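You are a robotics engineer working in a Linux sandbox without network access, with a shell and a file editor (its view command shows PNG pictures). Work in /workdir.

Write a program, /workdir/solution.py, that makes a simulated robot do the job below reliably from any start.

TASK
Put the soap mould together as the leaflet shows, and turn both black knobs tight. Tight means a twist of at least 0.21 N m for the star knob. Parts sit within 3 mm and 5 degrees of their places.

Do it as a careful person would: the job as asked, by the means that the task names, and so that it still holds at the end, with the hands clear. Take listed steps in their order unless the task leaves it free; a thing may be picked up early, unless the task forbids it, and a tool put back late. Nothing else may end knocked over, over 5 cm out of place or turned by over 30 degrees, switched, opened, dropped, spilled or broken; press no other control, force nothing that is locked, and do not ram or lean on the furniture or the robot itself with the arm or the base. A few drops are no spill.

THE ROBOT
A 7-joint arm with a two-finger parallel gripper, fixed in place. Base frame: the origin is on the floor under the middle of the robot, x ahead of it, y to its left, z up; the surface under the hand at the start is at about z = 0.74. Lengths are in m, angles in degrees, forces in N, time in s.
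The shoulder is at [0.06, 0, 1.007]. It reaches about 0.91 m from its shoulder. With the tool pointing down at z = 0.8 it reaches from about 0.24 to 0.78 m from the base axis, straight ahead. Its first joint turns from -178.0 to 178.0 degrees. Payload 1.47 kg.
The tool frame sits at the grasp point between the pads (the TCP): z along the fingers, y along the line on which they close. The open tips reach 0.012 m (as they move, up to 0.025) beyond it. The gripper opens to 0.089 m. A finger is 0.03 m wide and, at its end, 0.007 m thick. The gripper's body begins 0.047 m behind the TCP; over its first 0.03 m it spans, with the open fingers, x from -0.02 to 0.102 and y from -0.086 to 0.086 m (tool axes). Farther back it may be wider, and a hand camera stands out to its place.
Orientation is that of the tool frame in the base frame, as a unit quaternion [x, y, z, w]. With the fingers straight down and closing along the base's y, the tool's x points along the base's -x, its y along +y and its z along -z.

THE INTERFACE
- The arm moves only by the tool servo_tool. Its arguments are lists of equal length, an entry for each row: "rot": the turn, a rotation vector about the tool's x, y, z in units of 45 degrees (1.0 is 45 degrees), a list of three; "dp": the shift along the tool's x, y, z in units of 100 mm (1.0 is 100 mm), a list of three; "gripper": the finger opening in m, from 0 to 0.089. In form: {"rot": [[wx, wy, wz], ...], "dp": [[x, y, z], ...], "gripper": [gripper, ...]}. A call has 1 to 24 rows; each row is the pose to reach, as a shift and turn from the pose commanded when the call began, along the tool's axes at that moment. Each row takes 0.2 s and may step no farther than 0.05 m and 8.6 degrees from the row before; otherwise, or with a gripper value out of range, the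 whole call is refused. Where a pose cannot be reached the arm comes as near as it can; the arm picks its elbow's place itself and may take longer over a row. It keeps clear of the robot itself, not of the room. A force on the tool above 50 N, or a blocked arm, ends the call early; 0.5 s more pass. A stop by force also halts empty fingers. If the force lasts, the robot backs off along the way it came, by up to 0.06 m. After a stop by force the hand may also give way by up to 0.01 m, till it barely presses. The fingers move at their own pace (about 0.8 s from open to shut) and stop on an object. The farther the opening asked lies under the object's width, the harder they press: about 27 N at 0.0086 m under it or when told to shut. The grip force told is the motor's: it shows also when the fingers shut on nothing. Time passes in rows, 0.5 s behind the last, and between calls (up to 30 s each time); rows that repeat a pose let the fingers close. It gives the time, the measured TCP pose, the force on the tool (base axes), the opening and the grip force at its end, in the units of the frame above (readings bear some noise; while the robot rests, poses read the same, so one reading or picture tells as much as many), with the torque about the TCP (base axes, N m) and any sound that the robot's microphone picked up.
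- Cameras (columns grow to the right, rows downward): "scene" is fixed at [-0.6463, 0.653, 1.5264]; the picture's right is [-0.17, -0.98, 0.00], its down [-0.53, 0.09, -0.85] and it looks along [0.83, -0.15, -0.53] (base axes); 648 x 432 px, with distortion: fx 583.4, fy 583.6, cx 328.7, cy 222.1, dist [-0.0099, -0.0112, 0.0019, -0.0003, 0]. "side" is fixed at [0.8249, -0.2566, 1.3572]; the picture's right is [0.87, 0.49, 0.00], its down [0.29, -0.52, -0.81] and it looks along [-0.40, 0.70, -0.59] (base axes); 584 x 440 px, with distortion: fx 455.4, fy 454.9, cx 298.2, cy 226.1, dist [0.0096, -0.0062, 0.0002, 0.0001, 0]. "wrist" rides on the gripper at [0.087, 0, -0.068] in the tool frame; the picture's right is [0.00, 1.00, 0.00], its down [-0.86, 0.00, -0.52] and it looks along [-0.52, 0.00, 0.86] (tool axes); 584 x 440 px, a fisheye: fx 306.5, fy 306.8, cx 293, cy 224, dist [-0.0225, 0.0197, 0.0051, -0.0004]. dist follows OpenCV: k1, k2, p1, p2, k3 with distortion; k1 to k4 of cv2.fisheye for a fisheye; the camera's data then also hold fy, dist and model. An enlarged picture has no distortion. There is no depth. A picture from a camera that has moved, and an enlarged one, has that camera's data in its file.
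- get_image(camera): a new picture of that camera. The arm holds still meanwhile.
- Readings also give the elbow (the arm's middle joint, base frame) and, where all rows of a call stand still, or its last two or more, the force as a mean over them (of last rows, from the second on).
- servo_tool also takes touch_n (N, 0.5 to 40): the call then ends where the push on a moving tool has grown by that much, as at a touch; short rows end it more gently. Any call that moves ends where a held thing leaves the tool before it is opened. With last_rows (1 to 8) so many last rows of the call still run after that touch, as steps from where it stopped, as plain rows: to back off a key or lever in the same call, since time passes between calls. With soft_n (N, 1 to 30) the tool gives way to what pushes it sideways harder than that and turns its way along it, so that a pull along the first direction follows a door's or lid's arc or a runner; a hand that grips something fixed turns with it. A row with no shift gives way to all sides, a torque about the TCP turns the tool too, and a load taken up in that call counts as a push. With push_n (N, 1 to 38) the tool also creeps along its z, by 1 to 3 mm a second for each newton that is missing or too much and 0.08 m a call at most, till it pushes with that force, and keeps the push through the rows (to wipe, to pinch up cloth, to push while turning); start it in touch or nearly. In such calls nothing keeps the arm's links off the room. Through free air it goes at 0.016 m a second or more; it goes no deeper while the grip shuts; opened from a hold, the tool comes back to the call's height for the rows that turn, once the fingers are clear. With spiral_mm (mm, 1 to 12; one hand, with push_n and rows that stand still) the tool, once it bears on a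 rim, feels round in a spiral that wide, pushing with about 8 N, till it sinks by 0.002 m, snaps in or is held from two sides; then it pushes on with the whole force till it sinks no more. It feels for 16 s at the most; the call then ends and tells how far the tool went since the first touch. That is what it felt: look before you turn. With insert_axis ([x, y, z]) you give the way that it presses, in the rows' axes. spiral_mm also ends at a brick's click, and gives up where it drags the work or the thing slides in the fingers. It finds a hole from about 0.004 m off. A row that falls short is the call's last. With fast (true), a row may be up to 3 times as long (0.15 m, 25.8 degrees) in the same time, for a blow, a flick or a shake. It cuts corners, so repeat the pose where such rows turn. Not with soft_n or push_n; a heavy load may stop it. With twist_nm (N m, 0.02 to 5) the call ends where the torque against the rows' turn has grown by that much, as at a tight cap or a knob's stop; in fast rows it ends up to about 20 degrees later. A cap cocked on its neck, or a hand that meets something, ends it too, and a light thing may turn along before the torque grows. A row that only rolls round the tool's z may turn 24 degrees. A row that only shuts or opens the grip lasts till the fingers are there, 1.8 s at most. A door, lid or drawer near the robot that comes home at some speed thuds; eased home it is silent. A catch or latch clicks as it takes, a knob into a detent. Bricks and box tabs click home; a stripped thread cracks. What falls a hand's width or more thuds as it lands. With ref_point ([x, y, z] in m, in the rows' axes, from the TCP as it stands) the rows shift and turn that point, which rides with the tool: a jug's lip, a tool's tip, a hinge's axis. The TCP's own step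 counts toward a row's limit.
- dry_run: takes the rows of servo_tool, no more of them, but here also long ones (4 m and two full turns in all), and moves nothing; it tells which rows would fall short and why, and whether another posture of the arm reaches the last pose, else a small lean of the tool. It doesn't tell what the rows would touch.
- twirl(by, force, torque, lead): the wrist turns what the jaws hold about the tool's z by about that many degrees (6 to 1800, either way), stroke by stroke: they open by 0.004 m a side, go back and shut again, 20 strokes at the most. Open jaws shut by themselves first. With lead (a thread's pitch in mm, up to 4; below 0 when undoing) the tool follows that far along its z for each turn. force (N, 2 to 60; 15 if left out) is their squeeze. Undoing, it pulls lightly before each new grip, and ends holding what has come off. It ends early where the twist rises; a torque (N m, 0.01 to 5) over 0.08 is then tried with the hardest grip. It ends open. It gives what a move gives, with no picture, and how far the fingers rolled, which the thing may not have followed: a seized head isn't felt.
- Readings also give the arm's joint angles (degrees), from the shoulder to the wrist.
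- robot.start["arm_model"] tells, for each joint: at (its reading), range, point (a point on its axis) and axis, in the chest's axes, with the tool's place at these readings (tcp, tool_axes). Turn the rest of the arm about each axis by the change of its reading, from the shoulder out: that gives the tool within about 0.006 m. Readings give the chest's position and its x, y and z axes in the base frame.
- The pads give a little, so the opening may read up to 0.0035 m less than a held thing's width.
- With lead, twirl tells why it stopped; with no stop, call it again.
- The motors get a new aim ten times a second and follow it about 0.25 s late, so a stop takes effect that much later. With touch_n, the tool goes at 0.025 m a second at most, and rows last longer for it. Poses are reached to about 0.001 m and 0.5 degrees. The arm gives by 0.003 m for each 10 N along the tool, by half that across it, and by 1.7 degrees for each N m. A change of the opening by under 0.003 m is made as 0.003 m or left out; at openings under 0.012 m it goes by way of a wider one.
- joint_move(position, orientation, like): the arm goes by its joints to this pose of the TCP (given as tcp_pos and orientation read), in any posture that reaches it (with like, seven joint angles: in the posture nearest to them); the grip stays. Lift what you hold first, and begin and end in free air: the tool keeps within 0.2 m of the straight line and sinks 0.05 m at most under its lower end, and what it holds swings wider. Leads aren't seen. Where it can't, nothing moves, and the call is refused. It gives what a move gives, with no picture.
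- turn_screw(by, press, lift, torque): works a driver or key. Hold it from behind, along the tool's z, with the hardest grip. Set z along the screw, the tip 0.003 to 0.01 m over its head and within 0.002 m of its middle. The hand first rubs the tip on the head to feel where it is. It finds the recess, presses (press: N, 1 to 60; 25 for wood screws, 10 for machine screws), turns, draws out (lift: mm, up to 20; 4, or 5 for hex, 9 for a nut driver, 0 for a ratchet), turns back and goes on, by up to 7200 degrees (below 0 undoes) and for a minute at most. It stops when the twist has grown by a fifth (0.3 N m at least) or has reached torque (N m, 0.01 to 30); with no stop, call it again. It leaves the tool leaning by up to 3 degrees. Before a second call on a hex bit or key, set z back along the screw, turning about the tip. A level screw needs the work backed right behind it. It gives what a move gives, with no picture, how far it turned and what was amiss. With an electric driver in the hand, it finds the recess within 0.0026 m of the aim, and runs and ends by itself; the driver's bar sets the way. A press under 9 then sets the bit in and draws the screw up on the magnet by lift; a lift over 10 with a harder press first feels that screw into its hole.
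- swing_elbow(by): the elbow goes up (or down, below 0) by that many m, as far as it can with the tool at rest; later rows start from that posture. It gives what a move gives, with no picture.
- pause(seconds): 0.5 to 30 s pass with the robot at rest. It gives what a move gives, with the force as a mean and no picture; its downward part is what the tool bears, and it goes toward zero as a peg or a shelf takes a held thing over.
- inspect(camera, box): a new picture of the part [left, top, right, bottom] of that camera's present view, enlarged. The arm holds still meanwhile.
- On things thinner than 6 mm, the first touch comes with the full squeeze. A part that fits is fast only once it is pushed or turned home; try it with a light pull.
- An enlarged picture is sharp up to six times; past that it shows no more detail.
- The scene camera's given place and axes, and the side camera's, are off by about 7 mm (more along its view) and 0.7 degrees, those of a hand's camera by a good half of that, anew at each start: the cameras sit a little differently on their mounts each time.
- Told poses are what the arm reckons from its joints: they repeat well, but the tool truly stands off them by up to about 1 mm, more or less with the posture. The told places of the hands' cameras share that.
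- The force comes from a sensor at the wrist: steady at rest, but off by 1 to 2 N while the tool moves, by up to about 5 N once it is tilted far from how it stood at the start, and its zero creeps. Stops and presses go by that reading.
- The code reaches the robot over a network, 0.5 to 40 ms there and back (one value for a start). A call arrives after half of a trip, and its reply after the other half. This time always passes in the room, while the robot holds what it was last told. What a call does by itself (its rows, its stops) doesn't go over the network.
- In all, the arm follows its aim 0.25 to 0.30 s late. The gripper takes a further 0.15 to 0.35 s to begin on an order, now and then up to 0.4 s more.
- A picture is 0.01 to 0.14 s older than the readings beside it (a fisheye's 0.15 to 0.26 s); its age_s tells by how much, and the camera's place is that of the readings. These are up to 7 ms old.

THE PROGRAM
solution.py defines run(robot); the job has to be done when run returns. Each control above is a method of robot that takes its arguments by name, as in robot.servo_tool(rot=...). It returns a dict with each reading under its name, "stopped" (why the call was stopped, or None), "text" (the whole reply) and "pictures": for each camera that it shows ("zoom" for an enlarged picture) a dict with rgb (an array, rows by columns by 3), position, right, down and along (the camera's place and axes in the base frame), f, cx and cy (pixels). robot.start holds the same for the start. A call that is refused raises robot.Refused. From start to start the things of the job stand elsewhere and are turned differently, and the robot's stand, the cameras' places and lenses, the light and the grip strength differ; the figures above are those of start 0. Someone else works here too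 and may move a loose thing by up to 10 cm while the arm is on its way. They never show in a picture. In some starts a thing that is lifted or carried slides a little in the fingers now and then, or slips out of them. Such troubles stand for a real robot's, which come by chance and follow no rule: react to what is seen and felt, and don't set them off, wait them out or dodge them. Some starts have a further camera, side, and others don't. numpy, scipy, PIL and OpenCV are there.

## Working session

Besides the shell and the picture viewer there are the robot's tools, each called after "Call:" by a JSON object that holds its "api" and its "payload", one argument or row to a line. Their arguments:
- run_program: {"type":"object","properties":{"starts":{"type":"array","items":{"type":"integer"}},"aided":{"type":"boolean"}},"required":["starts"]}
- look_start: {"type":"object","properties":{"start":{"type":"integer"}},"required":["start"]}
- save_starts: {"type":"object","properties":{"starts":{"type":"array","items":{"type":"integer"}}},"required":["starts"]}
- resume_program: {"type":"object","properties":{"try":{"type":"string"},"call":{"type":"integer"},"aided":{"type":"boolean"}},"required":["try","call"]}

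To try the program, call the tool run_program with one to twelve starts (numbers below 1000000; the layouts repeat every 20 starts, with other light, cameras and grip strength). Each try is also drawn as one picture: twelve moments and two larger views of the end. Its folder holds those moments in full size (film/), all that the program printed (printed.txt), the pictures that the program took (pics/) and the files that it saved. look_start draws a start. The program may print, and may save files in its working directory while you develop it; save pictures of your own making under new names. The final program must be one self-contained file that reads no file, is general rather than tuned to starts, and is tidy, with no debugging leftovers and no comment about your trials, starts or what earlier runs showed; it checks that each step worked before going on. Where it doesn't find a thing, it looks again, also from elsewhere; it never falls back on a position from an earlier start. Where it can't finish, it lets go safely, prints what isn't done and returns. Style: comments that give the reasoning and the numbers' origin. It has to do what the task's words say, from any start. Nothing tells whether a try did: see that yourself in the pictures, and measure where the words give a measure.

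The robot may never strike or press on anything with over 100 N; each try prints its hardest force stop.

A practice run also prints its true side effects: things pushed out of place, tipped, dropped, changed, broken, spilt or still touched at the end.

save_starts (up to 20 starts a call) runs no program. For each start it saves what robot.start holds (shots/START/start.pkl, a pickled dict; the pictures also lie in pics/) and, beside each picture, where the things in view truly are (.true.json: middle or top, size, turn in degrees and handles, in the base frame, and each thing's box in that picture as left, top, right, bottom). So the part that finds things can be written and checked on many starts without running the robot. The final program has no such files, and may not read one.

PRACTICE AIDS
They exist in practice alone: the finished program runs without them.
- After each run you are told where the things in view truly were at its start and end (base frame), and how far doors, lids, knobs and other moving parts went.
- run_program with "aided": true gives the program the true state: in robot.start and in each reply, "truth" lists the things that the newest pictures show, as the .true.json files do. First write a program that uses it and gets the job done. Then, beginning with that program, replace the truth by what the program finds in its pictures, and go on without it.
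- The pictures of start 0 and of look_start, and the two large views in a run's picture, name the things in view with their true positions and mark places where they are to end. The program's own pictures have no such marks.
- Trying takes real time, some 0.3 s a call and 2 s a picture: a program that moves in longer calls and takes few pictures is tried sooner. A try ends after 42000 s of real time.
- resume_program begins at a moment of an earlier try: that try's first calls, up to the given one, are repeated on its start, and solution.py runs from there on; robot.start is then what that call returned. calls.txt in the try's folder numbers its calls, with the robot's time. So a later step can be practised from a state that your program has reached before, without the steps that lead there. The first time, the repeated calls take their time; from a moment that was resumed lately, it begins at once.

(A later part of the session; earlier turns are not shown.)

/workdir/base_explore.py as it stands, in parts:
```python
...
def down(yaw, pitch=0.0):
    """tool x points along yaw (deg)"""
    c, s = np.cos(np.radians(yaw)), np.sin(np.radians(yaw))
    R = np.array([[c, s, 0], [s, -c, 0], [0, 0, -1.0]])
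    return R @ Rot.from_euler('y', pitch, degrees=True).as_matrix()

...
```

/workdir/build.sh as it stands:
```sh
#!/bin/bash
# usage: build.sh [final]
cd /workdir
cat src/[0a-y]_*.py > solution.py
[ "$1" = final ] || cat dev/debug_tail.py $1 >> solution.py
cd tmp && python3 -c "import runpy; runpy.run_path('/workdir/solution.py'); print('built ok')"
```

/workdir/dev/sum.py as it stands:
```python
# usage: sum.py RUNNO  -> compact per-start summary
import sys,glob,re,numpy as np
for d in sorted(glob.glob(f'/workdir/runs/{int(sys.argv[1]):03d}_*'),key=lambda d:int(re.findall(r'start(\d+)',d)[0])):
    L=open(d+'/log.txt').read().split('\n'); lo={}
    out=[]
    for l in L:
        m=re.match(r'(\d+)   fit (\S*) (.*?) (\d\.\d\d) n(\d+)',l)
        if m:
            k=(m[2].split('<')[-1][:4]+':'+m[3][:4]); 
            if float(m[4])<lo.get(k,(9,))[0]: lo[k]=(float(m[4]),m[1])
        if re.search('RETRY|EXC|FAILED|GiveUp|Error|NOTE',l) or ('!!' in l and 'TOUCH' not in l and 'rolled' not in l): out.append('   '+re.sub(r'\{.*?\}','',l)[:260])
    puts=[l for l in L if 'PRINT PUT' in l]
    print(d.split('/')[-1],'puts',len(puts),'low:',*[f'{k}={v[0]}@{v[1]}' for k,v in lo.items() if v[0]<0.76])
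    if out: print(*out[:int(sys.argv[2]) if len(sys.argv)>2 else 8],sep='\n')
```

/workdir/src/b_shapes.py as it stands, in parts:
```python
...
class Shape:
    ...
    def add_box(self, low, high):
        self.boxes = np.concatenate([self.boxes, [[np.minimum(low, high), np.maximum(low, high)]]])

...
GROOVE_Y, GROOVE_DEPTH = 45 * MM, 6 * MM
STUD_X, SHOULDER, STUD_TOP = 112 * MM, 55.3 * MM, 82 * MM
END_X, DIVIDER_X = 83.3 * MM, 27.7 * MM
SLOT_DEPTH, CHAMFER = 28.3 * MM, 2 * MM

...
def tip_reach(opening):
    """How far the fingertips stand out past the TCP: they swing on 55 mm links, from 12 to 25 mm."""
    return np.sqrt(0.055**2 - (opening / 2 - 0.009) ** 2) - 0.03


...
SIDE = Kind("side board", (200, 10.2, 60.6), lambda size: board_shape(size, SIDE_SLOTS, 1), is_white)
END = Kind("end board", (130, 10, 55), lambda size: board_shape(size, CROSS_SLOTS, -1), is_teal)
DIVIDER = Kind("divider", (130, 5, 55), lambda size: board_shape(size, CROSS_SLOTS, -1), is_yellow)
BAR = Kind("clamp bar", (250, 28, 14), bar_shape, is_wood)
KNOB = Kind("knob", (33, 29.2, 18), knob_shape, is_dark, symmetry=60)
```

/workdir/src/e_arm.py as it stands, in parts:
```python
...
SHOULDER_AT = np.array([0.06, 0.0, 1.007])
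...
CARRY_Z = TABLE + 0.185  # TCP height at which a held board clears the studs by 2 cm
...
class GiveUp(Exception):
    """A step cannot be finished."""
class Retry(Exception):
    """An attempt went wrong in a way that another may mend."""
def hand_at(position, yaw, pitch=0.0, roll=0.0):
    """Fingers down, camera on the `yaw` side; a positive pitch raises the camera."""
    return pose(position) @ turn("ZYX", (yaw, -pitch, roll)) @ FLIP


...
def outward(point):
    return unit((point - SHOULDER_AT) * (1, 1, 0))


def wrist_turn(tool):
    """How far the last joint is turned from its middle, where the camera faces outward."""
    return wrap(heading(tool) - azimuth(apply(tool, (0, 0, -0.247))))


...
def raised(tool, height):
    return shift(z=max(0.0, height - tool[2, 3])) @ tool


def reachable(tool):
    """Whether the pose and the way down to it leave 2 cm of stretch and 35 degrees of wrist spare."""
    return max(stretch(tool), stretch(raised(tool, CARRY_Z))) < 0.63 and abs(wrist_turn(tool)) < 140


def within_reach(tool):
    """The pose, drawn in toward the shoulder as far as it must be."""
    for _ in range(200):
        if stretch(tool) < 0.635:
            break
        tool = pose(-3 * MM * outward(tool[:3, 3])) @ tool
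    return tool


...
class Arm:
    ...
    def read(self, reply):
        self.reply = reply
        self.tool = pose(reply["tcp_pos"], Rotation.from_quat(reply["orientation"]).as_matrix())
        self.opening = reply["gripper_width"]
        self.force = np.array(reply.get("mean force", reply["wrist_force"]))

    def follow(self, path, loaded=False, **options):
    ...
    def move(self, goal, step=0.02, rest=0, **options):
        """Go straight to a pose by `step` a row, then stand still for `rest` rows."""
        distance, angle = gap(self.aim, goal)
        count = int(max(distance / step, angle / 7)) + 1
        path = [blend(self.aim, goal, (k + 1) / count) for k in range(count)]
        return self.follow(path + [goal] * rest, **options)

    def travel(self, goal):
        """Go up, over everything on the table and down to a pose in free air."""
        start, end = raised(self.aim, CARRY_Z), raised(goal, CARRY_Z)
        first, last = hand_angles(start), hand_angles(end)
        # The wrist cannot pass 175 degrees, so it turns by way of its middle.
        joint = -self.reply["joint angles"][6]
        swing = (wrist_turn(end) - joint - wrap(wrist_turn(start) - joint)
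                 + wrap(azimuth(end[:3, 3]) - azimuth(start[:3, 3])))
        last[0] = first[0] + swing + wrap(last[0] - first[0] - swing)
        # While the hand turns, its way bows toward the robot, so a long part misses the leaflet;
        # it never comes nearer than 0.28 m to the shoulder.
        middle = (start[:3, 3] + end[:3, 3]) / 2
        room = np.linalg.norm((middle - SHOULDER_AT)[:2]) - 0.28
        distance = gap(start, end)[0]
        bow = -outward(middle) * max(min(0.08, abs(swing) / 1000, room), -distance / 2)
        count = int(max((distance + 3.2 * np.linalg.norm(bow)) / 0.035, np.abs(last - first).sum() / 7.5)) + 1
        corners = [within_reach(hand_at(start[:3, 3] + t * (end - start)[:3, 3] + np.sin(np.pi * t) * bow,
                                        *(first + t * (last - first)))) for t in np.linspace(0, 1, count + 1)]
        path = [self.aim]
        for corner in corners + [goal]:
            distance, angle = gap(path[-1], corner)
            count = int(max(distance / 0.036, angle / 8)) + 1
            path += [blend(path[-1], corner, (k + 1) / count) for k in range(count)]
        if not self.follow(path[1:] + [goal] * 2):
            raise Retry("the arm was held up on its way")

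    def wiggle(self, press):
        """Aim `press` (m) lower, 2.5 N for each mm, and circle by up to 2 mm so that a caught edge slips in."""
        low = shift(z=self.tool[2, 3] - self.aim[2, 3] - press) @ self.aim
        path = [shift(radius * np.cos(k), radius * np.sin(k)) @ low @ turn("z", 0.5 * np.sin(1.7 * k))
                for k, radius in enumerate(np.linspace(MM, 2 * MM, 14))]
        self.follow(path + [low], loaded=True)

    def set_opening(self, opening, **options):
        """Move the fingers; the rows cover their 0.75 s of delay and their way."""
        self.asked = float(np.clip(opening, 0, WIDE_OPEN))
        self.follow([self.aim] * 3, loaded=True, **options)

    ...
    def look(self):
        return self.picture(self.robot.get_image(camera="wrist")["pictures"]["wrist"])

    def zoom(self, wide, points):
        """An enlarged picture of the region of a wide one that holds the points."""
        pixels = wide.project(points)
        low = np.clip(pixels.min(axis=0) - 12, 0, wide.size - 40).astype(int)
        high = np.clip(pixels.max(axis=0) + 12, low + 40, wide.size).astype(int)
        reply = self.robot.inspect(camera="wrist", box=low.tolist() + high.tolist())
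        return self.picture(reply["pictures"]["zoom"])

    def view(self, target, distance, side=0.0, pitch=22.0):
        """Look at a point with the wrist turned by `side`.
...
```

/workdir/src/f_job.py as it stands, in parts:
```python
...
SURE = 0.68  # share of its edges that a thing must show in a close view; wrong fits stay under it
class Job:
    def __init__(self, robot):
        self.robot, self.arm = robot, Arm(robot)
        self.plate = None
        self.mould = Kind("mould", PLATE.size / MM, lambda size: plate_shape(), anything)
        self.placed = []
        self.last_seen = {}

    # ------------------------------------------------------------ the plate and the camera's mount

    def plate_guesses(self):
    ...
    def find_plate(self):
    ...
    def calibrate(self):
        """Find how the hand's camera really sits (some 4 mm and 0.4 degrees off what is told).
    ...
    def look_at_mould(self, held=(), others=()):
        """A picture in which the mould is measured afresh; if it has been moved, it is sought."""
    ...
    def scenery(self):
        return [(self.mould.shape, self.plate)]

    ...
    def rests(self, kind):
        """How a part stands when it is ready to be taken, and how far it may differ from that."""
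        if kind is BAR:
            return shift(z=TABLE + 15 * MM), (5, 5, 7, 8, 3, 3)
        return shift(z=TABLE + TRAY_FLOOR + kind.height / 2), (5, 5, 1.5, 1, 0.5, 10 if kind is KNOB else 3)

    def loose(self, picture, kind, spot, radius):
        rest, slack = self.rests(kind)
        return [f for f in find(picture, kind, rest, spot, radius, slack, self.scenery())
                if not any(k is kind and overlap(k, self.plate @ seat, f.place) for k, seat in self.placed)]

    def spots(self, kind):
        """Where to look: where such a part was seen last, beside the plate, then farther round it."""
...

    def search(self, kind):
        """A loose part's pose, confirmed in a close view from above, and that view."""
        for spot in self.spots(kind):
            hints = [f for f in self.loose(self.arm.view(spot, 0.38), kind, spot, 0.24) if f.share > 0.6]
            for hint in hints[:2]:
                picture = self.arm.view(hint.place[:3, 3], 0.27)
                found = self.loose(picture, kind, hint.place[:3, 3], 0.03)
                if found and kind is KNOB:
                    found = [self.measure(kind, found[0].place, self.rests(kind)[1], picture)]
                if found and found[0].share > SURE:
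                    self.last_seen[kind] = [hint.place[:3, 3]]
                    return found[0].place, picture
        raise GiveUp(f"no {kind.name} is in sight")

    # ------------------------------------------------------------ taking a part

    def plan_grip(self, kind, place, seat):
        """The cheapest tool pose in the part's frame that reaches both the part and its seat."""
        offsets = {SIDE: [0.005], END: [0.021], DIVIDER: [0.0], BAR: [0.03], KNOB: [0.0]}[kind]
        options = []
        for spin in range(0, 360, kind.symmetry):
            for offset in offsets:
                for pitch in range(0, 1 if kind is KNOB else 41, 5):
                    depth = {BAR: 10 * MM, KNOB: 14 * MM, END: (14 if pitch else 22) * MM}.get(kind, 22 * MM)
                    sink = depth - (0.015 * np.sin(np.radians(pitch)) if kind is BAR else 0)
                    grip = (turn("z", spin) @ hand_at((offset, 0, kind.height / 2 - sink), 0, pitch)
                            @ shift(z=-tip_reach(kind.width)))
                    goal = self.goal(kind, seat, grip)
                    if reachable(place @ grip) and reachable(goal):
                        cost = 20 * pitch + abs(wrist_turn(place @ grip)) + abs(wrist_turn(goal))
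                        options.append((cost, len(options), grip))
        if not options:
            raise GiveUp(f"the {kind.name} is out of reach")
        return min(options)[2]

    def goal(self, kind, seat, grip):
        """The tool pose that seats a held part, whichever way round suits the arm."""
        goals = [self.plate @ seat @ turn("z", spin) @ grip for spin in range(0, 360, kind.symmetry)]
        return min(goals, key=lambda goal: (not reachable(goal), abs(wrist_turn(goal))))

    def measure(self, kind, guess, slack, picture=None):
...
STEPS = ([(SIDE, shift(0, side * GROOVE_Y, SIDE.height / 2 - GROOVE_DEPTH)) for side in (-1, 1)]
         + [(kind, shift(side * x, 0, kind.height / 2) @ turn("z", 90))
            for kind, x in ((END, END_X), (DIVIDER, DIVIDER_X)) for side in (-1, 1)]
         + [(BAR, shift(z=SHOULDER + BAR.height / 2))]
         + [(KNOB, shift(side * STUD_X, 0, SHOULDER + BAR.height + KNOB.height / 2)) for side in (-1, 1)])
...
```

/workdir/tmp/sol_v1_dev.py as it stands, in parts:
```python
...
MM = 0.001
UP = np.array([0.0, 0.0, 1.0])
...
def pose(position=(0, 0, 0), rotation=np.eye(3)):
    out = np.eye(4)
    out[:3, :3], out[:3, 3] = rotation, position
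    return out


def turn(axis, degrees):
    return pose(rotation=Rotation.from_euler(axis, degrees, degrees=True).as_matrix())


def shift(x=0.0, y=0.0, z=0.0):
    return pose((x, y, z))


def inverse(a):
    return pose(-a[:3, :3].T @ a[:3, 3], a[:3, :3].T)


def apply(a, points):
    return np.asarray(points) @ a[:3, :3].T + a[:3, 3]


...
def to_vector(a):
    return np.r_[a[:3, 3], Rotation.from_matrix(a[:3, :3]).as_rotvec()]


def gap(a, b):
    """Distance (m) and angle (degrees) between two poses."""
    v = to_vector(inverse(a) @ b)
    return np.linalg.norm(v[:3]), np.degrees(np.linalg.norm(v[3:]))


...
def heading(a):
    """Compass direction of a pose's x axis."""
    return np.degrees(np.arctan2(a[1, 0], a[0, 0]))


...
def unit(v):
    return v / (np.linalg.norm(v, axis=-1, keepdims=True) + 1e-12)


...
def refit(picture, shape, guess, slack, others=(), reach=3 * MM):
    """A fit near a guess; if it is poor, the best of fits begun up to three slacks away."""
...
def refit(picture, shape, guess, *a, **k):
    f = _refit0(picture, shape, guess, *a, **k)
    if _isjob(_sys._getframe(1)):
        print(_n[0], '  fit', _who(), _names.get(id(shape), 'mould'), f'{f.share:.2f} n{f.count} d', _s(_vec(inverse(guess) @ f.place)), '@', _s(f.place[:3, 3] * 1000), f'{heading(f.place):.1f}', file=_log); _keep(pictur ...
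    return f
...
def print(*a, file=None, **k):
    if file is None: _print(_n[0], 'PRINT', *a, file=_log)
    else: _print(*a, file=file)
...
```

View /workdir/tmp/m.png

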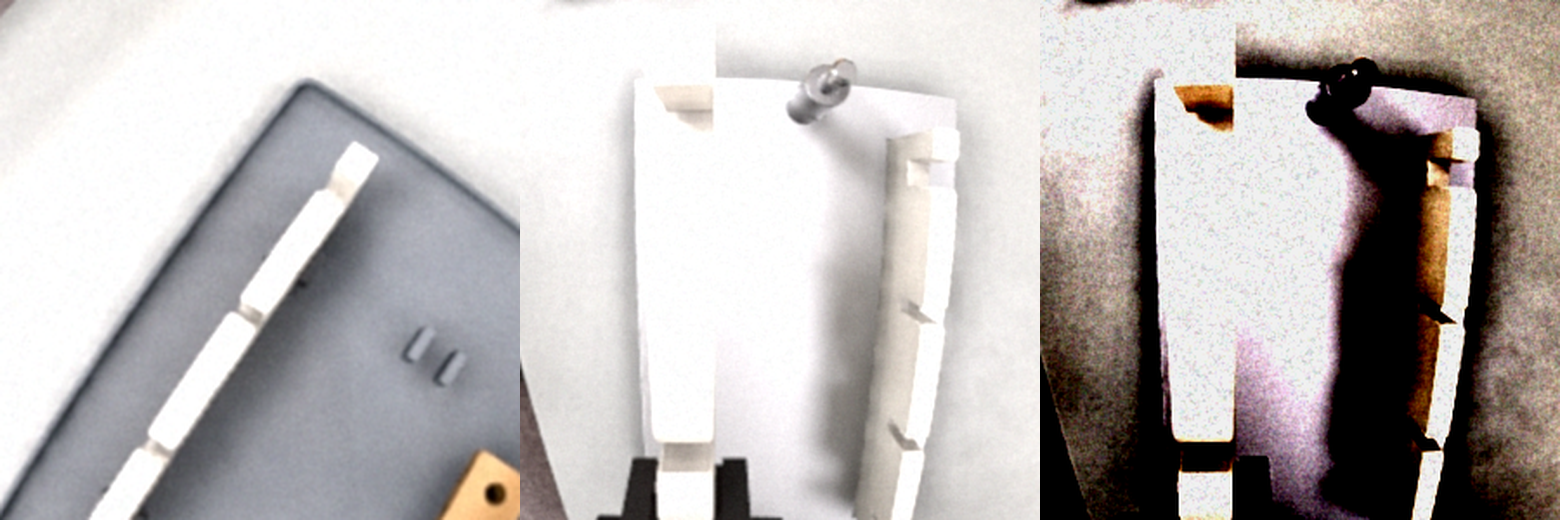

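```bash
cd /workdir
python3 - <<'EOF'
p='src/e_arm.py'; s=open(p).read()
a=s.index('        # While the hand turns, its way bows'); b=s.index('        path = [self.aim]\n')
s=s[:a]+'''        count = int(max(gap(start, end)[0] / 0.035, np.abs(last - first).sum() / 7.5)) + 1
        corners = [within_reach(hand_at(start[:3, 3] + t * (end - start)[:3, 3], *(first + t * (last - first))))
                   for t in np.linspace(0, 1, count + 1)]
'''+s[b:]
s=s.replace('''    """The pose, drawn in toward the shoulder as far as it must be."""
''','''    """The pose, kept 0.24 m off the shoulder and drawn in toward it as far as it must be."""
    away = outward(tool[:3, 3])
    tool = pose(max(0.0, 0.24 - (tool[:3, 3] - SHOULDER_AT) @ away) * away) @ tool
''').replace("tool = pose(-3 * MM * outward(tool[:3, 3])) @ tool","tool = pose(-3 * MM * away) @ tool")
s=s.replace('''        self.force = np.array(reply.get("mean force", reply["wrist_force"]))
''','''        self.torque = np.array(reply["ft_torque"])
''')
open(p,'w').write(s)

p='src/f_job.py'; s=open(p).read()
a=s.index('    def search(self, kind):'); b=s.index('STEPS = ')
s=s[:a]+'''    def search(self, kind):
        """A loose part's pose. A doubtful find gets a second look, nearer and from its side."""
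        slack = self.rests(kind)[1]
        for spot in self.spots(kind):
            picture = self.arm.view(spot, 0.38)
            for found in [f for f in self.loose(picture, kind, spot, 0.24) if f.share > 0.58][:3]:
                if kind is KNOB:
                    found = self.measure(kind, found.place, slack, picture)
                elif found.share < SURE + 0.05:
                    close = self.arm.view(apply(found.place, (0, 0.07, 0)), 0.27)
                    found = self.measure(kind, found.place, slack, close)
                if found.share > SURE:
                    self.last_seen[kind] = [found.place[:3, 3]]
                    return found.place
        raise GiveUp(f"no {kind.name} is in sight")

    # ------------------------------------------------------------ taking a part

    def plan_grip(self, kind, place, seat):
        """The cheapest tool pose in the part's frame that reaches both the part and its seat."""
        offsets = {SIDE: [0.005], END: [0.021], DIVIDER: [0.0], BAR: [0.03, 0.06], KNOB: [0.0]}[kind]
        options = []
        for spin in range(0, 360, kind.symmetry):
            for offset in offsets:
                for pitch in range(0, 41, 5):
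                    depth = 14 * MM if kind is KNOB or (kind is END and pitch) else 22 * MM
                    depth = min(depth, kind.height - 3 * MM - 0.015 * abs(np.sin(np.radians(pitch))))
                    grip = (turn("z", spin) @ hand_at((offset, 0, kind.height / 2 - depth), 0, pitch)
                            @ shift(z=-tip_reach(kind.width)))
                    tool, goal = place @ grip, self.goal(kind, seat, grip)
                    if reachable(tool) and reachable(goal):
                        cost = 20 * pitch + abs(wrist_turn(tool)) + abs(wrist_turn(goal)) + 3000 * offset
                        cost += 500 * sum(np.less(gap(tool, other), (0.012, 20)).all() for other in self.bad_grips)
                        options.append((cost, len(options), grip))
        if not options:
            raise GiveUp(f"the {kind.name} is out of reach")
        return min(options)[2]

    def goal(self, kind, seat, grip):
        """The tool pose that seats a held part, whichever way round suits the arm."""
        goals = [self.plate @ seat @ turn("z", spin) @ grip for spin in range(0, 360, kind.symmetry)]
        return min(goals, key=lambda goal: (not reachable(goal), abs(wrist_turn(goal))))

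    def measure(self, kind, guess, slack, picture=None):
        """Fit a part near a guess; a knob is small and dark, and gets an enlarged picture."""
        picture = picture or self.arm.look()
        if kind is KNOB:
            picture = self.arm.zoom(picture, apply(guess, 1.2 * kind.shape.corners()))
        return refit(picture, kind.shape, guess, slack, self.scenery())

    def take(self, kind, place, grip):
        """Grip a part and lift it a little. It may be moved meanwhile, so it is looked at twice on the way down."""
        arm = self.arm
        arm.asked = kind.width + 0.024
        arm.travel(place @ grip @ shift(z=-0.05))
        for _ in range(2):
            found = self.measure(kind, place, self.rests(kind)[1])
            if found.share < 0.6:
                raise Retry("it is no longer where it was")
            place = found.place
            arm.asked = kind.width + 0.012
            arm.move(place @ grip @ shift(z=-0.03), rest=2)
        if not arm.move(place @ grip, 4 * MM, touch_n=5) and gap(arm.tool, place @ grip)[0] > 3 * MM:
            if kind in (BAR, KNOB):
                self.drag_clear(kind, place)
            raise Retry("a finger met something")
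        arm.set_opening(0)
        if abs(arm.opening - kind.width) > (4 if kind is KNOB else 1.5) * MM:
            self.bad_grips.append(place @ grip)
            raise Retry("the grip has the wrong width")
        arm.held_width, self.taken_at = arm.opening, arm.aim
        self.last_seen[kind] = [place[:3, 3]]
        arm.move(shift(z=0.025) @ arm.aim, 6 * MM, rest=2)
        return self.held(kind, grip)

    def drag_clear(self, kind, place):
        """A finger stands on something beside a low part: slide the part 15 mm away from it."""
        arm = self.arm
        blocked, before = arm.aim, arm.torque
        arm.move(blocked @ shift(z=2.5 * MM), rest=2, loaded=True)
        # Held up at the finger on its +y side, the tool is twisted about its -x.
        away = np.sign((arm.torque - before) @ blocked[:3, 0]) * unit(blocked[:3, 1] * (1, 1, 0))
        print("NOTE drag", (arm.torque - before) @ blocked[:3, 0])
        arm.move(blocked @ shift(z=-0.03), rest=2)
        found = self.measure(kind, place, self.rests(kind)[1])
        if found.share < 0.6 or gap(found.place, place)[0] > 5 * MM:
            return
        arm.set_opening(0)
        top = pose(place[:3, 3] + kind.height / 2 * UP, blocked[:3, :3]) @ shift(z=-tip_reach(0))
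        arm.move(shift(z=0.02) @ top)
        arm.move(shift(z=-3 * MM) @ top, 3 * MM, loaded=True, touch_n=3)
        arm.move(shift(z=-2 * MM) @ arm.tool, loaded=True)
        arm.move(pose(0.015 * away) @ arm.aim, 3 * MM, loaded=True, touch_n=12)

    def held(self, kind, grip, picture=None):
        """The tool's pose in the frame of the part that it holds, which may have slid.

        A white board over the white plate may show too few edges to tell; then the last measure stands.
        """
        picture = picture or self.arm.look()
        found = self.measure(kind, picture.tool @ inverse(grip), (4, 0.7, 4, 0.3, 3, 0.5), picture)
        seen = inverse(found.place) @ picture.tool
        slid = np.greater(gap(seen, grip), (2 * MM, 1.5)).any()
        return seen if found.share > (0.5 if slid else 0.75) else grip

    # ------------------------------------------------------------ putting it in

    def hover(self, kind, seat, grip, entry):
        """Line the held part up over its seat, by pictures that show both; returns its grip."""
        arm = self.arm
        for _ in range(6):
            picture = self.look_at_mould([(kind, grip)])
            if picture is None:
                arm.travel(raised(self.plate @ seat @ grip, CARRY_Z))
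                continue
            grip = self.held(kind, grip, picture)
            goal = shift(z=entry + 6 * MM) @ self.plate @ seat @ grip
            distance, angle = gap(picture.tool, goal)
            if distance < 3 * MM and angle < 1.5:
                arm.move(shift(z=-3 * MM) @ goal, rest=1)
                return grip
            arm.move(goal, 0.012, rest=2)
        raise Retry("it could not be lined up")

    def lower(self, goal, allowance=2 * MM):
        """Lower the held part to the goal, wiggling it where it catches. True if it got there."""
        arm = self.arm
        step = np.clip((arm.aim[2, 3] - goal[2, 3]) / 6, 1.5 * MM, 2.7 * MM)
        for press, force in ((0, 5), (2.5 * MM, 8), (5 * MM, 12)):
            if press:
                arm.wiggle(press)
            arm.move(shift(z=-3 * MM) @ goal, step, loaded=True, touch_n=force)
            print("PUT", np.round(to_vector(inverse(goal) @ arm.tool)[:3] * 1000, 1))
            if arm.tool[2, 3] - goal[2, 3] < allowance:
                return True
        return False

    def insert(self, kind, seat, grip):
        arm = self.arm
        entry = {SIDE: GROOVE_DEPTH, BAR: STUD_TOP - SHOULDER, KNOB: STUD_TOP - SHOULDER - BAR.height}.get(kind, 0.055)
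        goal = self.goal(kind, seat, grip)
        seat = inverse(self.plate) @ goal @ inverse(grip)
        arm.travel(raised(goal, CARRY_Z))
        for _ in range(4):
            grip = self.hover(kind, seat, grip, entry)
            goal = self.plate @ seat @ grip
            if self.lower(shift(z=THREAD if kind is KNOB else 0) @ goal):
                return
            arm.move(shift(z=entry + 6 * MM) @ goal, 6 * MM, rest=2)
        raise Retry("it would not go in")

    def release(self, by=5 * MM):
        arm = self.arm
        arm.held_width = None
        arm.move(arm.tool, loaded=True)
        arm.set_opening(arm.opening + by)

    def withdraw(self):
        """Set down what is still held where it came from, open a little and rise."""
        arm = self.arm
        if arm.held_width:
            arm.travel(shift(z=0.035) @ self.taken_at)
            self.lower(self.taken_at)
        self.release()
        arm.move(shift(z=0.04) @ arm.aim, 8 * MM)

    def tighten(self, seat):
        """Take the knob afresh, upright and centred on its stud, and screw it down."""
        arm = self.arm
        self.release(10 * MM)
        tips = apply(self.plate @ seat, (0, 0, THREAD + KNOB.height / 2 - 14 * MM))
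        arm.move(hand_at(tips, heading(arm.tool)) @ shift(z=-tip_reach(KNOB.width)), 3 * MM, rest=1)
        for _ in range(5):
            arm.read(self.robot.twirl(by=1800, force=20, torque=0.3, lead=1.25))
            arm.aim, arm.asked = arm.tool, arm.opening
            if arm.reply["stopped"]:
                break

    def fit_part(self, kind, seat):
        arm = self.arm
        place = self.search(kind)
        self.insert(kind, seat, self.take(kind, place, self.plan_grip(kind, place, seat)))
        if kind is KNOB:
            self.tighten(seat)
        else:
            self.release()
        arm.move(shift(z=0.04) @ arm.aim, 8 * MM)
        arm.asked = 0.06
        arm.move(shift(z=0.04) @ arm.aim, rest=2)
        picture = self.look_at_mould(others=[(kind.shape, self.plate @ seat)])
        found = self.measure(kind, self.plate @ seat, (2, 2, 2, 1, 1, 12 if kind is KNOB else 1), picture)

    def assemble(self):
        self.find_plate()
        if not self.calibrate():
            print("CALIB FAILED")
        for kind, seat in STEPS:
            for _ in range(4):
                try:
                    self.fit_part(kind, seat)
                    break
                except Retry as trouble:
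                    print(f"RETRY {kind.name}: {trouble}")
                    self.robot.get_image(camera="scene")
                    self.arm.look()
                    self.withdraw()
            else:
                raise GiveUp("attempts")
            self.placed.append((kind, seat))
            for low, high in kind.shape.boxes:
                self.mould.shape.add_box(apply(seat, low), apply(seat, high))


'''+s[b:]
s=s.replace('''        self.last_seen = {}
''','''        self.last_seen = {}
        self.bad_grips = []
        self.taken_at = None
''')
open(p,'w').write(s)
p='src/b_shapes.py'; s=open(p).read()
s=s.replace('''SLOT_DEPTH, CHAMFER''','''THREAD = 7.7 * MM                 # how far over the bar a knob sits before it is turned
SLOT_DEPTH, CHAMFER''',1)
open(p,'w').write(s)
p='dev/sum.py'; s=open(p).read()
s=s.replace("        if re.search('RETRY","""        if m and 'held' in m[2]:
            v=[float(x) for x in re.search(r'd \\[(.*?)\\]',l)[1].split()]
            if max(abs(v[0]),abs(v[2]),abs(v[4]))>2: out.append('   SLIDE '+l[:90])
        if re.search('RETRY""").replace("RETRY|EXC|FAILED|GiveUp|Error|NOTE","RETRY|FAILED|GiveUp:|Error|Refused|NOTE")
open(p,'w').write(s)
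EOF
./build.sh
```

```text
built ok
```

Call:
{"api": "run_program", "payload": {
  "starts": [1,6,10,11,12,13,14,15,16,17,18,19],
  "aided": true
}}

```text
start 1: the program ran to its end; ended at 730 s after 266 calls; force stops 0; side effects: none; picture: runs/012_start1/film.png
truly, at the start (base frame, m): soap mould plate middle [0.457, 0.417, 0.789], turned -123.0 degrees; mould side board middle [0.186, 0.64, 0.775], turned 38.0 degrees; mould end board middle [0.613, 0.214, 0.772], turned 51.0 degrees; mould divider middle [0.656, 0.178, 0.772], turned 51.0 degrees; mould side board middle [0.229, 0.585, 0.775], turned 38.0 degrees; mould end board middle [0.7, 0.143, 0.772], turned 51.0 degrees; mould divider middle [0.743, 0.107, 0.772], turned 51.0 degrees; wooden clamp bar middle [0.126, 0.679, 0.747], turned -143.0 degrees; star knob middle [0.558, 0.091, 0.754], turned -39.0 degrees; star knob middle [0.635, 0.028, 0.754], turned -39.0 degrees; second soap mould tray middle [0.647, 0.121, 0.749], turned -39.0 degrees
truly, at the end (base frame, m): soap mould plate middle [0.456, 0.417, 0.789], turned -123.0 degrees; mould side board middle [0.419, 0.443, 0.782], turned 57.0 degrees; mould end board middle [0.502, 0.487, 0.785], turned -33.0 degrees; mould divider middle [0.472, 0.44, 0.785], turned -33.0 degrees; mould side board middle [0.494, 0.393, 0.782], turned 57.0 degrees; mould end board middle [0.411, 0.348, 0.785], turned -33.0 degrees; mould divider middle [0.441, 0.395, 0.785], turned -33.0 degrees; wooden clamp bar middle [0.457, 0.418, 0.82], turned 57.0 degrees; star knob middle [0.518, 0.511, 0.836], turned 11.0 degrees; star knob middle [0.394, 0.324, 0.836], turned -8.0 degrees; soap mould leaflet middle [0.716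, 0.588, 0.873], turned -45.0 degrees; first soap mould tray middle [0.232, 0.581, 0.749], turned -52.0 degrees
truly, parts that move: gift box lid turns from 0 (shut) to 115 (open) degrees: 110 at the start, 110 to 110 on the way, 110 at the end

start 6: the program ran to its end; ended at 757 s after 290 calls; force stops 0; side effects: none; picture: runs/012_start6/film.png
truly, at the start (base frame, m): soap mould plate middle [0.504, 0.382, 0.789], turned 16.0 degrees; mould side board middle [0.239, 0.673, 0.775], turned 32.0 degrees; mould end board middle [0.703, 0.221, 0.772], turned 49.0 degrees; mould divider middle [0.745, 0.184, 0.772], turned 49.0 degrees; mould side board middle [0.276, 0.614, 0.775], turned 32.0 degrees; mould end board middle [0.787, 0.147, 0.772], turned 49.0 degrees; mould divider middle [0.83, 0.111, 0.772], turned 49.0 degrees; wooden clamp bar middle [0.315, 0.55, 0.759], turned 32.0 degrees; star knob middle [0.644, 0.1, 0.754], turned -41.0 degrees; star knob middle [0.719, 0.034, 0.754], turned -41.0 degrees; second soap mould tray middle [0.734, 0.127, 0.749], turned -41.0 degrees
truly, at the end (base frame, m): soap mould plate middle [0.504, 0.382, 0.789], turned 16.0 degrees; mould side board middle [0.517, 0.339, 0.782], turned 16.0 degrees; mould end board middle [0.584, 0.405, 0.785], turned 106.0 degrees; mould divider middle [0.531, 0.39, 0.785], turned 106.0 degrees; mould side board middle [0.492, 0.426, 0.782], turned 16.0 degrees; mould end board middle [0.424, 0.36, 0.785], turned 106.0 degrees; mould divider middle [0.478, 0.374, 0.785], turned 106.0 degrees; wooden clamp bar middle [0.504, 0.383, 0.82], turned 16.0 degrees; star knob middle [0.611, 0.413, 0.836], turned -37.0 degrees; star knob middle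 [0.396, 0.352, 0.836], turned 28.0 degrees; soap mould leaflet middle [0.77, 0.521, 0.873], turned -47.0 degrees; second soap mould tray middle [0.734, 0.127, 0.749], turned -41.0 degrees; first soap mould tray middle [0.278, 0.61, 0.749], turned -58.0 degrees

start 10: the program ran to its end; ended at 679 s after 240 calls; force stops 0; side effects: none; picture: runs/012_start10/film.png
truly, at the start (base frame, m): soap mould plate middle [0.531, 0.077, 0.789], turned -5.0 degrees; mould side board middle [0.438, 0.405, 0.775], turned 3.0 degrees; mould end board middle [0.487, -0.147, 0.772], turned 19.0 degrees; mould divider middle [0.505, -0.2, 0.772], turned 19.0 degrees; mould side board middle [0.442, 0.335, 0.775], turned 3.0 degrees; mould end board middle [0.523, -0.253, 0.772], turned 19.0 degrees; mould divider middle [0.541, -0.306, 0.772], turned 19.0 degrees; wooden clamp bar middle [0.515, 0.233, 0.758], turned -16.0 degrees; star knob middle [0.375, -0.222, 0.754], turned -71.0 degrees; star knob middle [0.407, -0.317, 0.754], turned -71.0 degrees; first soap mould tray middle [0.442, 0.33, 0.749], turned -87.0 degrees; soap mould leaflet middle [0.782, 0.167, 0.873], turned -88.0 degrees
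truly, at the end (base frame, m): soap mould plate middle [0.531, 0.077, 0.789], turned -5.0 degrees; mould side board middle [0.528, 0.033, 0.782], turned -5.0 degrees; mould end board middle [0.614, 0.071, 0.785], turned 85.0 degrees; mould divider middle [0.504, 0.08, 0.785], turned 85.0 degrees; mould side board middle [0.535, 0.123, 0.782], turned -5.0 degrees; mould end board middle [0.448, 0.085, 0.785], turned 85.0 degrees; mould divider middle [0.559, 0.075, 0.785], turned 85.0 degrees; wooden clamp bar middle [0.53, 0.077, 0.82], turned -5.0 degrees; star knob middle [0.643, 0.068, 0.836], turned -58.0 degrees; star knob middle [0.419, 0.087, 0.836], turned -61.0 degrees; first soap mould tray middle [0.442, 0.33, 0.749], turned -87.0 degrees; soap mould leaflet middle [0.782, 0.167, 0.873], turned -88.0 degrees; second soap mould tray middle [0.467, -0.244, 0.749], turned -71.0 degrees

start 11: the program ran to its end; ended at 8 s after 2 calls; force stops 0; side effects: none; picture: runs/012_start11/film.png
truly, at the start (base frame, m): soap mould plate middle [0.513, -0.015, 0.789], turned 140.0 degrees; mould side board middle [0.474, 0.39, 0.775], turned -14.0 degrees; mould end board middle [0.53, -0.231, 0.772], turned 3.0 degrees; mould divider middle [0.533, -0.287, 0.772], turned 3.0 degrees; mould side board middle [0.456, 0.322, 0.775], turned -14.0 degrees; mould end board middle [0.536, -0.343, 0.772], turned 3.0 degrees; mould divider middle [0.539, -0.399, 0.772], turned 3.0 degrees; wooden clamp bar middle [0.427, 0.207, 0.759], turned 157.0 degrees; star knob middle [0.402, -0.274, 0.754], turned -87.0 degrees; star knob middle [0.407, -0.373, 0.754], turned -87.0 degrees; second soap mould tray middle [0.484, -0.319, 0.749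], turned -87.0 degrees
truly, at the end (base frame, m): soap mould plate middle [0.513, -0.015, 0.789], turned 140.0 degrees; mould side board middle [0.474, 0.39, 0.775], turned -14.0 degrees; mould end board middle [0.53, -0.231, 0.772], turned 3.0 degrees; mould divider middle [0.533, -0.287, 0.772], turned 3.0 degrees; mould side board middle [0.456, 0.322, 0.775], turned -14.0 degrees; mould end board middle [0.536, -0.343, 0.772], turned 3.0 degrees; mould divider middle [0.539, -0.399, 0.772], turned 3.0 degrees; wooden clamp bar middle [0.427, 0.207, 0.759], turned 157.0 degrees; star knob middle [0.402, -0.274, 0.754], turned -87.0 degrees; star knob middle [0.407, -0.373, 0.754], turned -87.0 degrees; second soap mould tray middle [0.484, -0.319, 0.749], turned -87.0 degrees; soap mould leaflet middle [0.824, 0.051, 0.873], turned -74.0 degrees; first soap mould tray middle [0.455, 0.318, 0.749], turned -104.0 degrees

    raise Retry("the arm was held up on its way")
<run_path>.Retry: the arm was held up on its way

start 12: the program ran to its end; ended at 690 s after 237 calls; force stops 0; side effects: none; picture: runs/012_start12/film.png
truly, at the start (base frame, m): soap mould plate middle [0.458, 0.305, 0.789], turned -26.0 degrees; mould side board middle [0.214, 0.607, 0.775], turned 43.0 degrees; mould end board middle [0.637, 0.193, 0.772], turned 44.0 degrees; mould divider middle [0.676, 0.153, 0.772], turned 44.0 degrees; mould side board middle [0.262, 0.555, 0.775], turned 43.0 degrees; mould end board middle [0.715, 0.112, 0.772], turned 44.0 degrees; mould divider middle [0.753, 0.072, 0.772], turned 44.0 degrees; wooden clamp bar middle [0.358, 0.529, 0.758], turned -153.0 degrees; star knob middle [0.567, 0.078, 0.754],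 turned -46.0 degrees; star knob middle [0.637, 0.006, 0.754], turned -46.0 degrees; second soap mould tray middle [0.66, 0.097, 0.749], turned -46.0 degrees
truly, at the end (base frame, m): soap mould plate middle [0.458, 0.305, 0.789], turned -26.0 degrees; mould side board middle [0.478, 0.345, 0.782], turned -26.0 degrees; mould end board middle [0.532, 0.268, 0.785], turned 64.0 degrees; mould divider middle [0.433, 0.318, 0.785], turned 64.0 degrees; mould side board middle [0.438, 0.265, 0.782], turned -26.0 degrees; mould end board middle [0.384, 0.342, 0.785], turned 64.0 degrees; mould divider middle [0.483, 0.293, 0.785], turned 64.0 degrees; wooden clamp bar middle [0.457, 0.305, 0.82], turned 154.0 degrees; star knob middle [0.358, 0.355, 0.836], turned -14.0 degrees; star knob middle [0.558, 0.255, 0.836], turned -11.0 degrees; first soap mould tray middle [0.265, 0.552, 0.749], turned -47.0 degrees; second soap mould tray middle [0.66, 0.097, 0.749], turned -46.0 degrees

start 13: the program ran to its end; ended at 680 s after 238 calls; force stops 0; side effects: none; picture: runs/012_start13/film.png
truly, at the start (base frame, m): soap mould plate middle [0.336, 0.401, 0.789], turned -124.0 degrees; mould side board middle [0.108, 0.633, 0.775], turned 41.0 degrees; mould end board middle [0.608, 0.241, 0.772], turned 36.0 degrees; mould divider middle [0.641, 0.195, 0.772], turned 36.0 degrees; mould side board middle [0.154, 0.58, 0.775], turned 41.0 degrees; mould end board middle [0.673, 0.15, 0.772], turned 36.0 degrees; mould divider middle [0.706, 0.104, 0.772], turned 36.0 degrees; wooden clamp bar middle [0.069, 0.656, 0.759], turned 40.0 degrees; star knob middle [0.523, 0.137, 0.754], turned -54.0 degrees; star knob middle [0.581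, 0.055, 0.754], turned -54.0 degrees; second soap mould tray middle [0.617, 0.142, 0.749], turned -54.0 degrees
truly, at the end (base frame, m): soap mould plate middle [0.336, 0.401, 0.789], turned -124.0 degrees; mould side board middle [0.299, 0.427, 0.782], turned 56.0 degrees; mould end board middle [0.289, 0.333, 0.785], turned -34.0 degrees; mould divider middle [0.32, 0.378, 0.785], turned -35.0 degrees; mould side board middle [0.373, 0.375, 0.782], turned 56.0 degrees; mould end board middle [0.383, 0.469, 0.785], turned -34.0 degrees; mould divider middle [0.352, 0.423, 0.785], turned -35.0 degrees; wooden clamp bar middle [0.335, 0.401, 0.82], turned 56.0 degrees; star knob middle [0.399, 0.494, 0.836], turned -49.0 degrees; star knob middle [0.273, 0.309, 0.836], turned -46.0 degrees; soap mould leaflet middle [0.537, 0.672, 0.873], turned -45.0 degrees; first soap mould tray middle [0.157, 0.576, 0.749], turned -49.0 degrees

start 14: the program ran to its end; ended at 698 s after 259 calls; force stops 0; side effects: none; picture: runs/012_start14/film.png
truly, at the start (base frame, m): soap mould plate middle [0.372, 0.318, 0.789], turned 58.0 degrees; mould side board middle [0.146, 0.62, 0.775], turned 41.0 degrees; mould end board middle [0.641, 0.204, 0.772], turned 42.0 degrees; mould divider middle [0.678, 0.162, 0.772], turned 42.0 degrees; mould side board middle [0.193, 0.568, 0.775], turned 41.0 degrees; mould end board middle [0.716, 0.12, 0.772], turned 42.0 degrees; mould divider middle [0.753, 0.078, 0.772], turned 42.0 degrees; wooden clamp bar middle [0.196, 0.449, 0.759], turned -156.0 degrees; star knob middle [0.567, 0.092, 0.754], turned -48.0 degrees; star knob middle [0.634, 0.017, 0.754], turned -48.0 degrees; first soap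 mould tray middle [0.196, 0.564, 0.749], turned -49.0 degrees
truly, at the end (base frame, m): soap mould plate middle [0.372, 0.318, 0.789], turned 58.0 degrees; mould side board middle [0.41, 0.295, 0.782], turned 58.0 degrees; mould end board middle [0.328, 0.248, 0.785], turned -32.0 degrees; mould divider middle [0.357, 0.295, 0.785], turned -32.0 degrees; mould side board middle [0.334, 0.342, 0.782], turned 58.0 degrees; mould end board middle [0.416, 0.389, 0.785], turned -32.0 degrees; mould divider middle [0.386, 0.342, 0.785], turned -32.0 degrees; wooden clamp bar middle [0.372, 0.319, 0.82], turned -122.0 degrees; star knob middle [0.431, 0.413, 0.836], turned 12.0 degrees; star knob middle [0.312, 0.223, 0.836], turned 13.0 degrees; soap mould leaflet middle [0.664, 0.568, 0.873], turned -27.0 degrees; first soap mould tray middle [0.196, 0.564, 0.749], turned -49.0 degrees; second soap mould tray middle [0.66, 0.107, 0.749], turned -48.0 degrees

start 15: the program ran to its end; ended at 671 s after 236 calls; force stops 0; side effects: none; picture: runs/012_start15/film.png
truly, at the start (base frame, m): soap mould plate middle [0.392, 0.405, 0.789], turned 18.0 degrees; mould side board middle [0.132, 0.733, 0.775], turned 44.0 degrees; mould end board middle [0.599, 0.257, 0.772], turned 57.0 degrees; mould divider middle [0.646, 0.226, 0.772], turned 57.0 degrees; mould side board middle [0.181, 0.683, 0.775], turned 44.0 degrees; mould end board middle [0.693, 0.196, 0.772], turned 57.0 degrees; mould divider middle [0.74, 0.165, 0.772], turned 57.0 degrees; wooden clamp bar middle [0.104, 0.659, 0.757], turned 43.0 degrees; star knob middle [0.558, 0.129, 0.754], turned -33.0 degrees; star knob middle [0.642, 0.074, 0.754], turned -33.0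 degrees; first soap mould tray middle [0.184, 0.679, 0.749], turned -46.0 degrees
truly, at the end (base frame, m): soap mould plate middle [0.392, 0.405, 0.789], turned 19.0 degrees; mould side board middle [0.377, 0.448, 0.782], turned 19.0 degrees; mould end board middle [0.47, 0.432, 0.785], turned 109.0 degrees; mould divider middle [0.418, 0.415, 0.785], turned 109.0 degrees; mould side board middle [0.406, 0.363, 0.782], turned 19.0 degrees; mould end board middle [0.313, 0.379, 0.785], turned 108.0 degrees; mould divider middle [0.365, 0.396, 0.786], turned 109.0 degrees; wooden clamp bar middle [0.392, 0.406, 0.82], turned 18.0 degrees; star knob middle [0.498, 0.441, 0.836], turned -25.0 degrees; star knob middle [0.285, 0.369, 0.836], turned 27.0 degrees; soap mould leaflet middle [0.7, 0.579, 0.873], turned -54.0 degrees; second soap mould tray middle [0.644, 0.169, 0.749], turned -33.0 degrees; first soap mould tray middle [0.184, 0.679, 0.749], turned -46.0 degrees
truly, parts that move: gift box lid turns from 0 (shut) to 115 (open) degrees: 110 at the start, 110 to 110 on the way, 110 at the end

start 16: the program ran to its end; ended at 680 s after 236 calls; force stops 0; side effects: none; picture: runs/012_start16/film.png
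truly, at the start (base frame, m): soap mould plate middle [0.491, 0.103, 0.789], turned 98.0 degrees; mould side board middle [0.495, 0.503, 0.775], turned -2.0 degrees; mould end board middle [0.497, -0.098, 0.772], turned 10.0 degrees; mould divider middle [0.507, -0.154, 0.772], turned 10.0 degrees; mould side board middle [0.493, 0.433, 0.775], turned -2.0 degrees; mould end board middle [0.516, -0.209, 0.772], turned 10.0 degrees; mould divider middle [0.526, -0.264, 0.772], turned 10.0 degrees; wooden clamp bar middle [0.527, 0.315, 0.759], turned 2.0 degrees; star knob middle [0.375, -0.155, 0.754], turned -80.0 degrees; star knob middle [0.392, -0.254, 0.754], turned -80.0 degrees; second soap mould tray middle [0.462, -0.191, 0.749], turned -80.0 degrees; yellow t-shirt middle [0.46, -0.586, 0.775], its own corners (two of the hem, then the upper outer ends) [[0.455, -0.667, 0.742], [0.437, -0.591, 0.741], [0.558, -0.57, 0.741], [0.387, -0.647, 0.743]], the middle of its top edge [0.512, -0.494, 0.742], 17% lying open
truly, at the end (base frame, m): soap mould plate middle [0.491, 0.103, 0.789], turned 98.0 degrees; mould side board middle [0.447, 0.097, 0.782], turned 98.0 degrees; mould end board middle [0.481, 0.185, 0.785], turned 8.0 degrees; mould divider middle [0.488, 0.131, 0.785], turned 8.0 degrees; mould side board middle [0.536, 0.109, 0.782], turned 98.0 degrees; mould end board middle [0.503, 0.021, 0.785], turned 8.0 degrees; mould divider middle [0.496, 0.075, 0.785], turned 8.0 degrees; wooden clamp bar middle [0.491, 0.103, 0.82], turned 98.0 degrees; star knob middle [0.507, -0.008, 0.836], turned -67.0 degrees; star knob middle [0.476, 0.214, 0.836], turned -6.0 degrees; first soap mould tray middle [0.493, 0.428, 0.749], turned -92.0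 degrees; soap mould leaflet middle [0.828, 0.097, 0.873], turned -97.0 degrees; second soap mould tray middle [0.462, -0.191, 0.749], turned -80.0 degrees

start 17: the program ran to its end; ended at 708 s after 243 calls; force stops 0; side effects: none; picture: runs/012_start17/film.png
truly, at the start (base frame, m): soap mould plate middle [0.387, -0.056, 0.789], turned -89.0 degrees; mould side board middle [0.409, 0.336, 0.775], turned 4.0 degrees; mould end board middle [0.486, -0.312, 0.772], turned -4.0 degrees; mould divider middle [0.482, -0.368, 0.772], turned -4.0 degrees; mould side board middle [0.413, 0.266, 0.775], turned 4.0 degrees; mould end board middle [0.479, -0.424, 0.772], turned -4.0 degrees; mould divider middle [0.475, -0.479, 0.772], turned -4.0 degrees; wooden clamp bar middle [0.421, 0.173, 0.759], turned 30.0 degrees; star knob middle [0.354, -0.338, 0.754], turned -94.0 degrees; star knob middle [0.348, -0.438, 0.754], turned -94.0 degrees; first soap mould tray middle [0.413, 0.261, 0.749], turned -86.0 degrees
truly, at the end (base frame, m): soap mould plate middle [0.387, -0.056, 0.789], turned -89.0 degrees; mould side board middle [0.433, -0.055, 0.782], turned -89.0 degrees; mould end board middle [0.389, -0.139, 0.785], turned 1.0 degrees; mould divider middle [0.388, -0.083, 0.785], turned 1.0 degrees; mould side board middle [0.343, -0.056, 0.782], turned -89.0 degrees; mould end board middle [0.387, 0.027, 0.785], turned 1.0 degrees; mould divider middle [0.387, -0.028, 0.785], turned 1.0 degrees; wooden clamp bar middle [0.388, -0.055, 0.82], turned -90.0 degrees; star knob middle [0.386, 0.056, 0.836], turned -19.0 degrees; star knob middle [0.389, -0.168, 0.836], turned -75.0 degrees; first soap mould tray middle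 [0.413, 0.261, 0.749], turned -86.0 degrees; soap mould leaflet middle [0.748, -0.053, 0.873], turned -91.0 degrees

start 18: the program ran to its end; ended at 676 s after 238 calls; force stops 0; side effects: none; picture: runs/012_start18/film.png
truly, at the start (base frame, m): soap mould plate middle [0.421, 0.462, 0.789], turned -101.0 degrees; mould side board middle [0.111, 0.753, 0.775], turned 55.0 degrees; mould end board middle [0.615, 0.354, 0.772], turned 36.0 degrees; mould divider middle [0.648, 0.309, 0.772], turned 36.0 degrees; mould side board middle [0.168, 0.713, 0.775], turned 55.0 degrees; mould end board middle [0.681, 0.264, 0.772], turned 36.0 degrees; mould divider middle [0.715, 0.219, 0.772], turned 36.0 degrees; wooden clamp bar middle [0.285, 0.691, 0.759], turned 42.0 degrees; star knob middle [0.531, 0.249, 0.754], turned -54.0 degrees; star knob middle [0.59, 0.169, 0.754], turned -54.0 degrees
truly, at the end (base frame, m): soap mould plate middle [0.42, 0.462, 0.789], turned -102.0 degrees; mould side board middle [0.465, 0.452, 0.782], turned 78.0 degrees; mould end board middle [0.404, 0.38, 0.785], turned -12.0 degrees; mould divider middle [0.426, 0.488, 0.785], turned -12.0 degrees; mould side board middle [0.377, 0.47, 0.782], turned 78.0 degrees; mould end board middle [0.438, 0.543, 0.785], turned -12.0 degrees; mould divider middle [0.416, 0.434, 0.785], turned -12.0 degrees; wooden clamp bar middle [0.421, 0.462, 0.82], turned 78.0 degrees; star knob middle [0.443, 0.571, 0.836], turned -27.0 degrees; star knob middle [0.398, 0.352, 0.836], turned -85.0 degrees; soap mould leaflet middle [0.694, 0.664, 0.873], turned -46.0 degrees; first soap mould tray middle [0.172, 0.71, 0.749], turned -35.0 degrees; second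 soap mould tray middle [0.625, 0.256, 0.749], turned -54.0 degrees
truly, parts that move: gift box lid turns from 0 (shut) to 115 (open) degrees: 110 at the start, 110 to 110 on the way, 110 at the end

start 19: the program ran to its end; ended at 685 s after 234 calls; force stops 0; side effects: none; picture: runs/012_start19/film.png
truly, at the start (base frame, m): soap mould plate middle [0.49, 0.052, 0.789], turned 3.0 degrees; mould side board middle [0.453, 0.383, 0.775], turned 12.0 degrees; mould end board middle [0.537, -0.158, 0.772], turned 6.0 degrees; mould divider middle [0.543, -0.214, 0.772], turned 6.0 degrees; mould side board middle [0.467, 0.314, 0.775], turned 12.0 degrees; mould end board middle [0.549, -0.27, 0.772], turned 6.0 degrees; mould divider middle [0.554, -0.325, 0.772], turned 6.0 degrees; wooden clamp bar middle [0.467, 0.237, 0.757], turned -4.0 degrees; star knob middle [0.411, -0.207, 0.754], turned -84.0 degrees; star knob middle [0.422, -0.306, 0.754], turned -84.0 degrees; first soap mould tray middle [0.468, 0.309, 0.749], turned -78.0 degrees
truly, at the end (base frame, m): soap mould plate middle [0.49, 0.052, 0.789], turned 3.0 degrees; mould side board middle [0.493, 0.007, 0.782], turned 3.0 degrees; mould end board middle [0.407, 0.047, 0.785], turned 93.0 degrees; mould divider middle [0.462, 0.05, 0.786], turned 93.0 degrees; mould side board middle [0.488, 0.097, 0.782], turned 3.0 degrees; mould end board middle [0.573, 0.056, 0.785], turned 93.0 degrees; mould divider middle [0.518, 0.053, 0.785], turned 93.0 degrees; wooden clamp bar middle [0.49, 0.051, 0.82], turned 3.0 degrees; star knob middle [0.378, 0.045, 0.836], turned -44.0 degrees; star knob middle [0.602, 0.058, 0.836], turned -43.0 degrees;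 soap mould leaflet middle [0.794, 0.119, 0.873], turned -86.0 degrees; first soap mould tray middle [0.468, 0.309, 0.749], turned -78.0 degrees; second soap mould tray middle [0.496, -0.248, 0.749], turned -84.0 degrees
```

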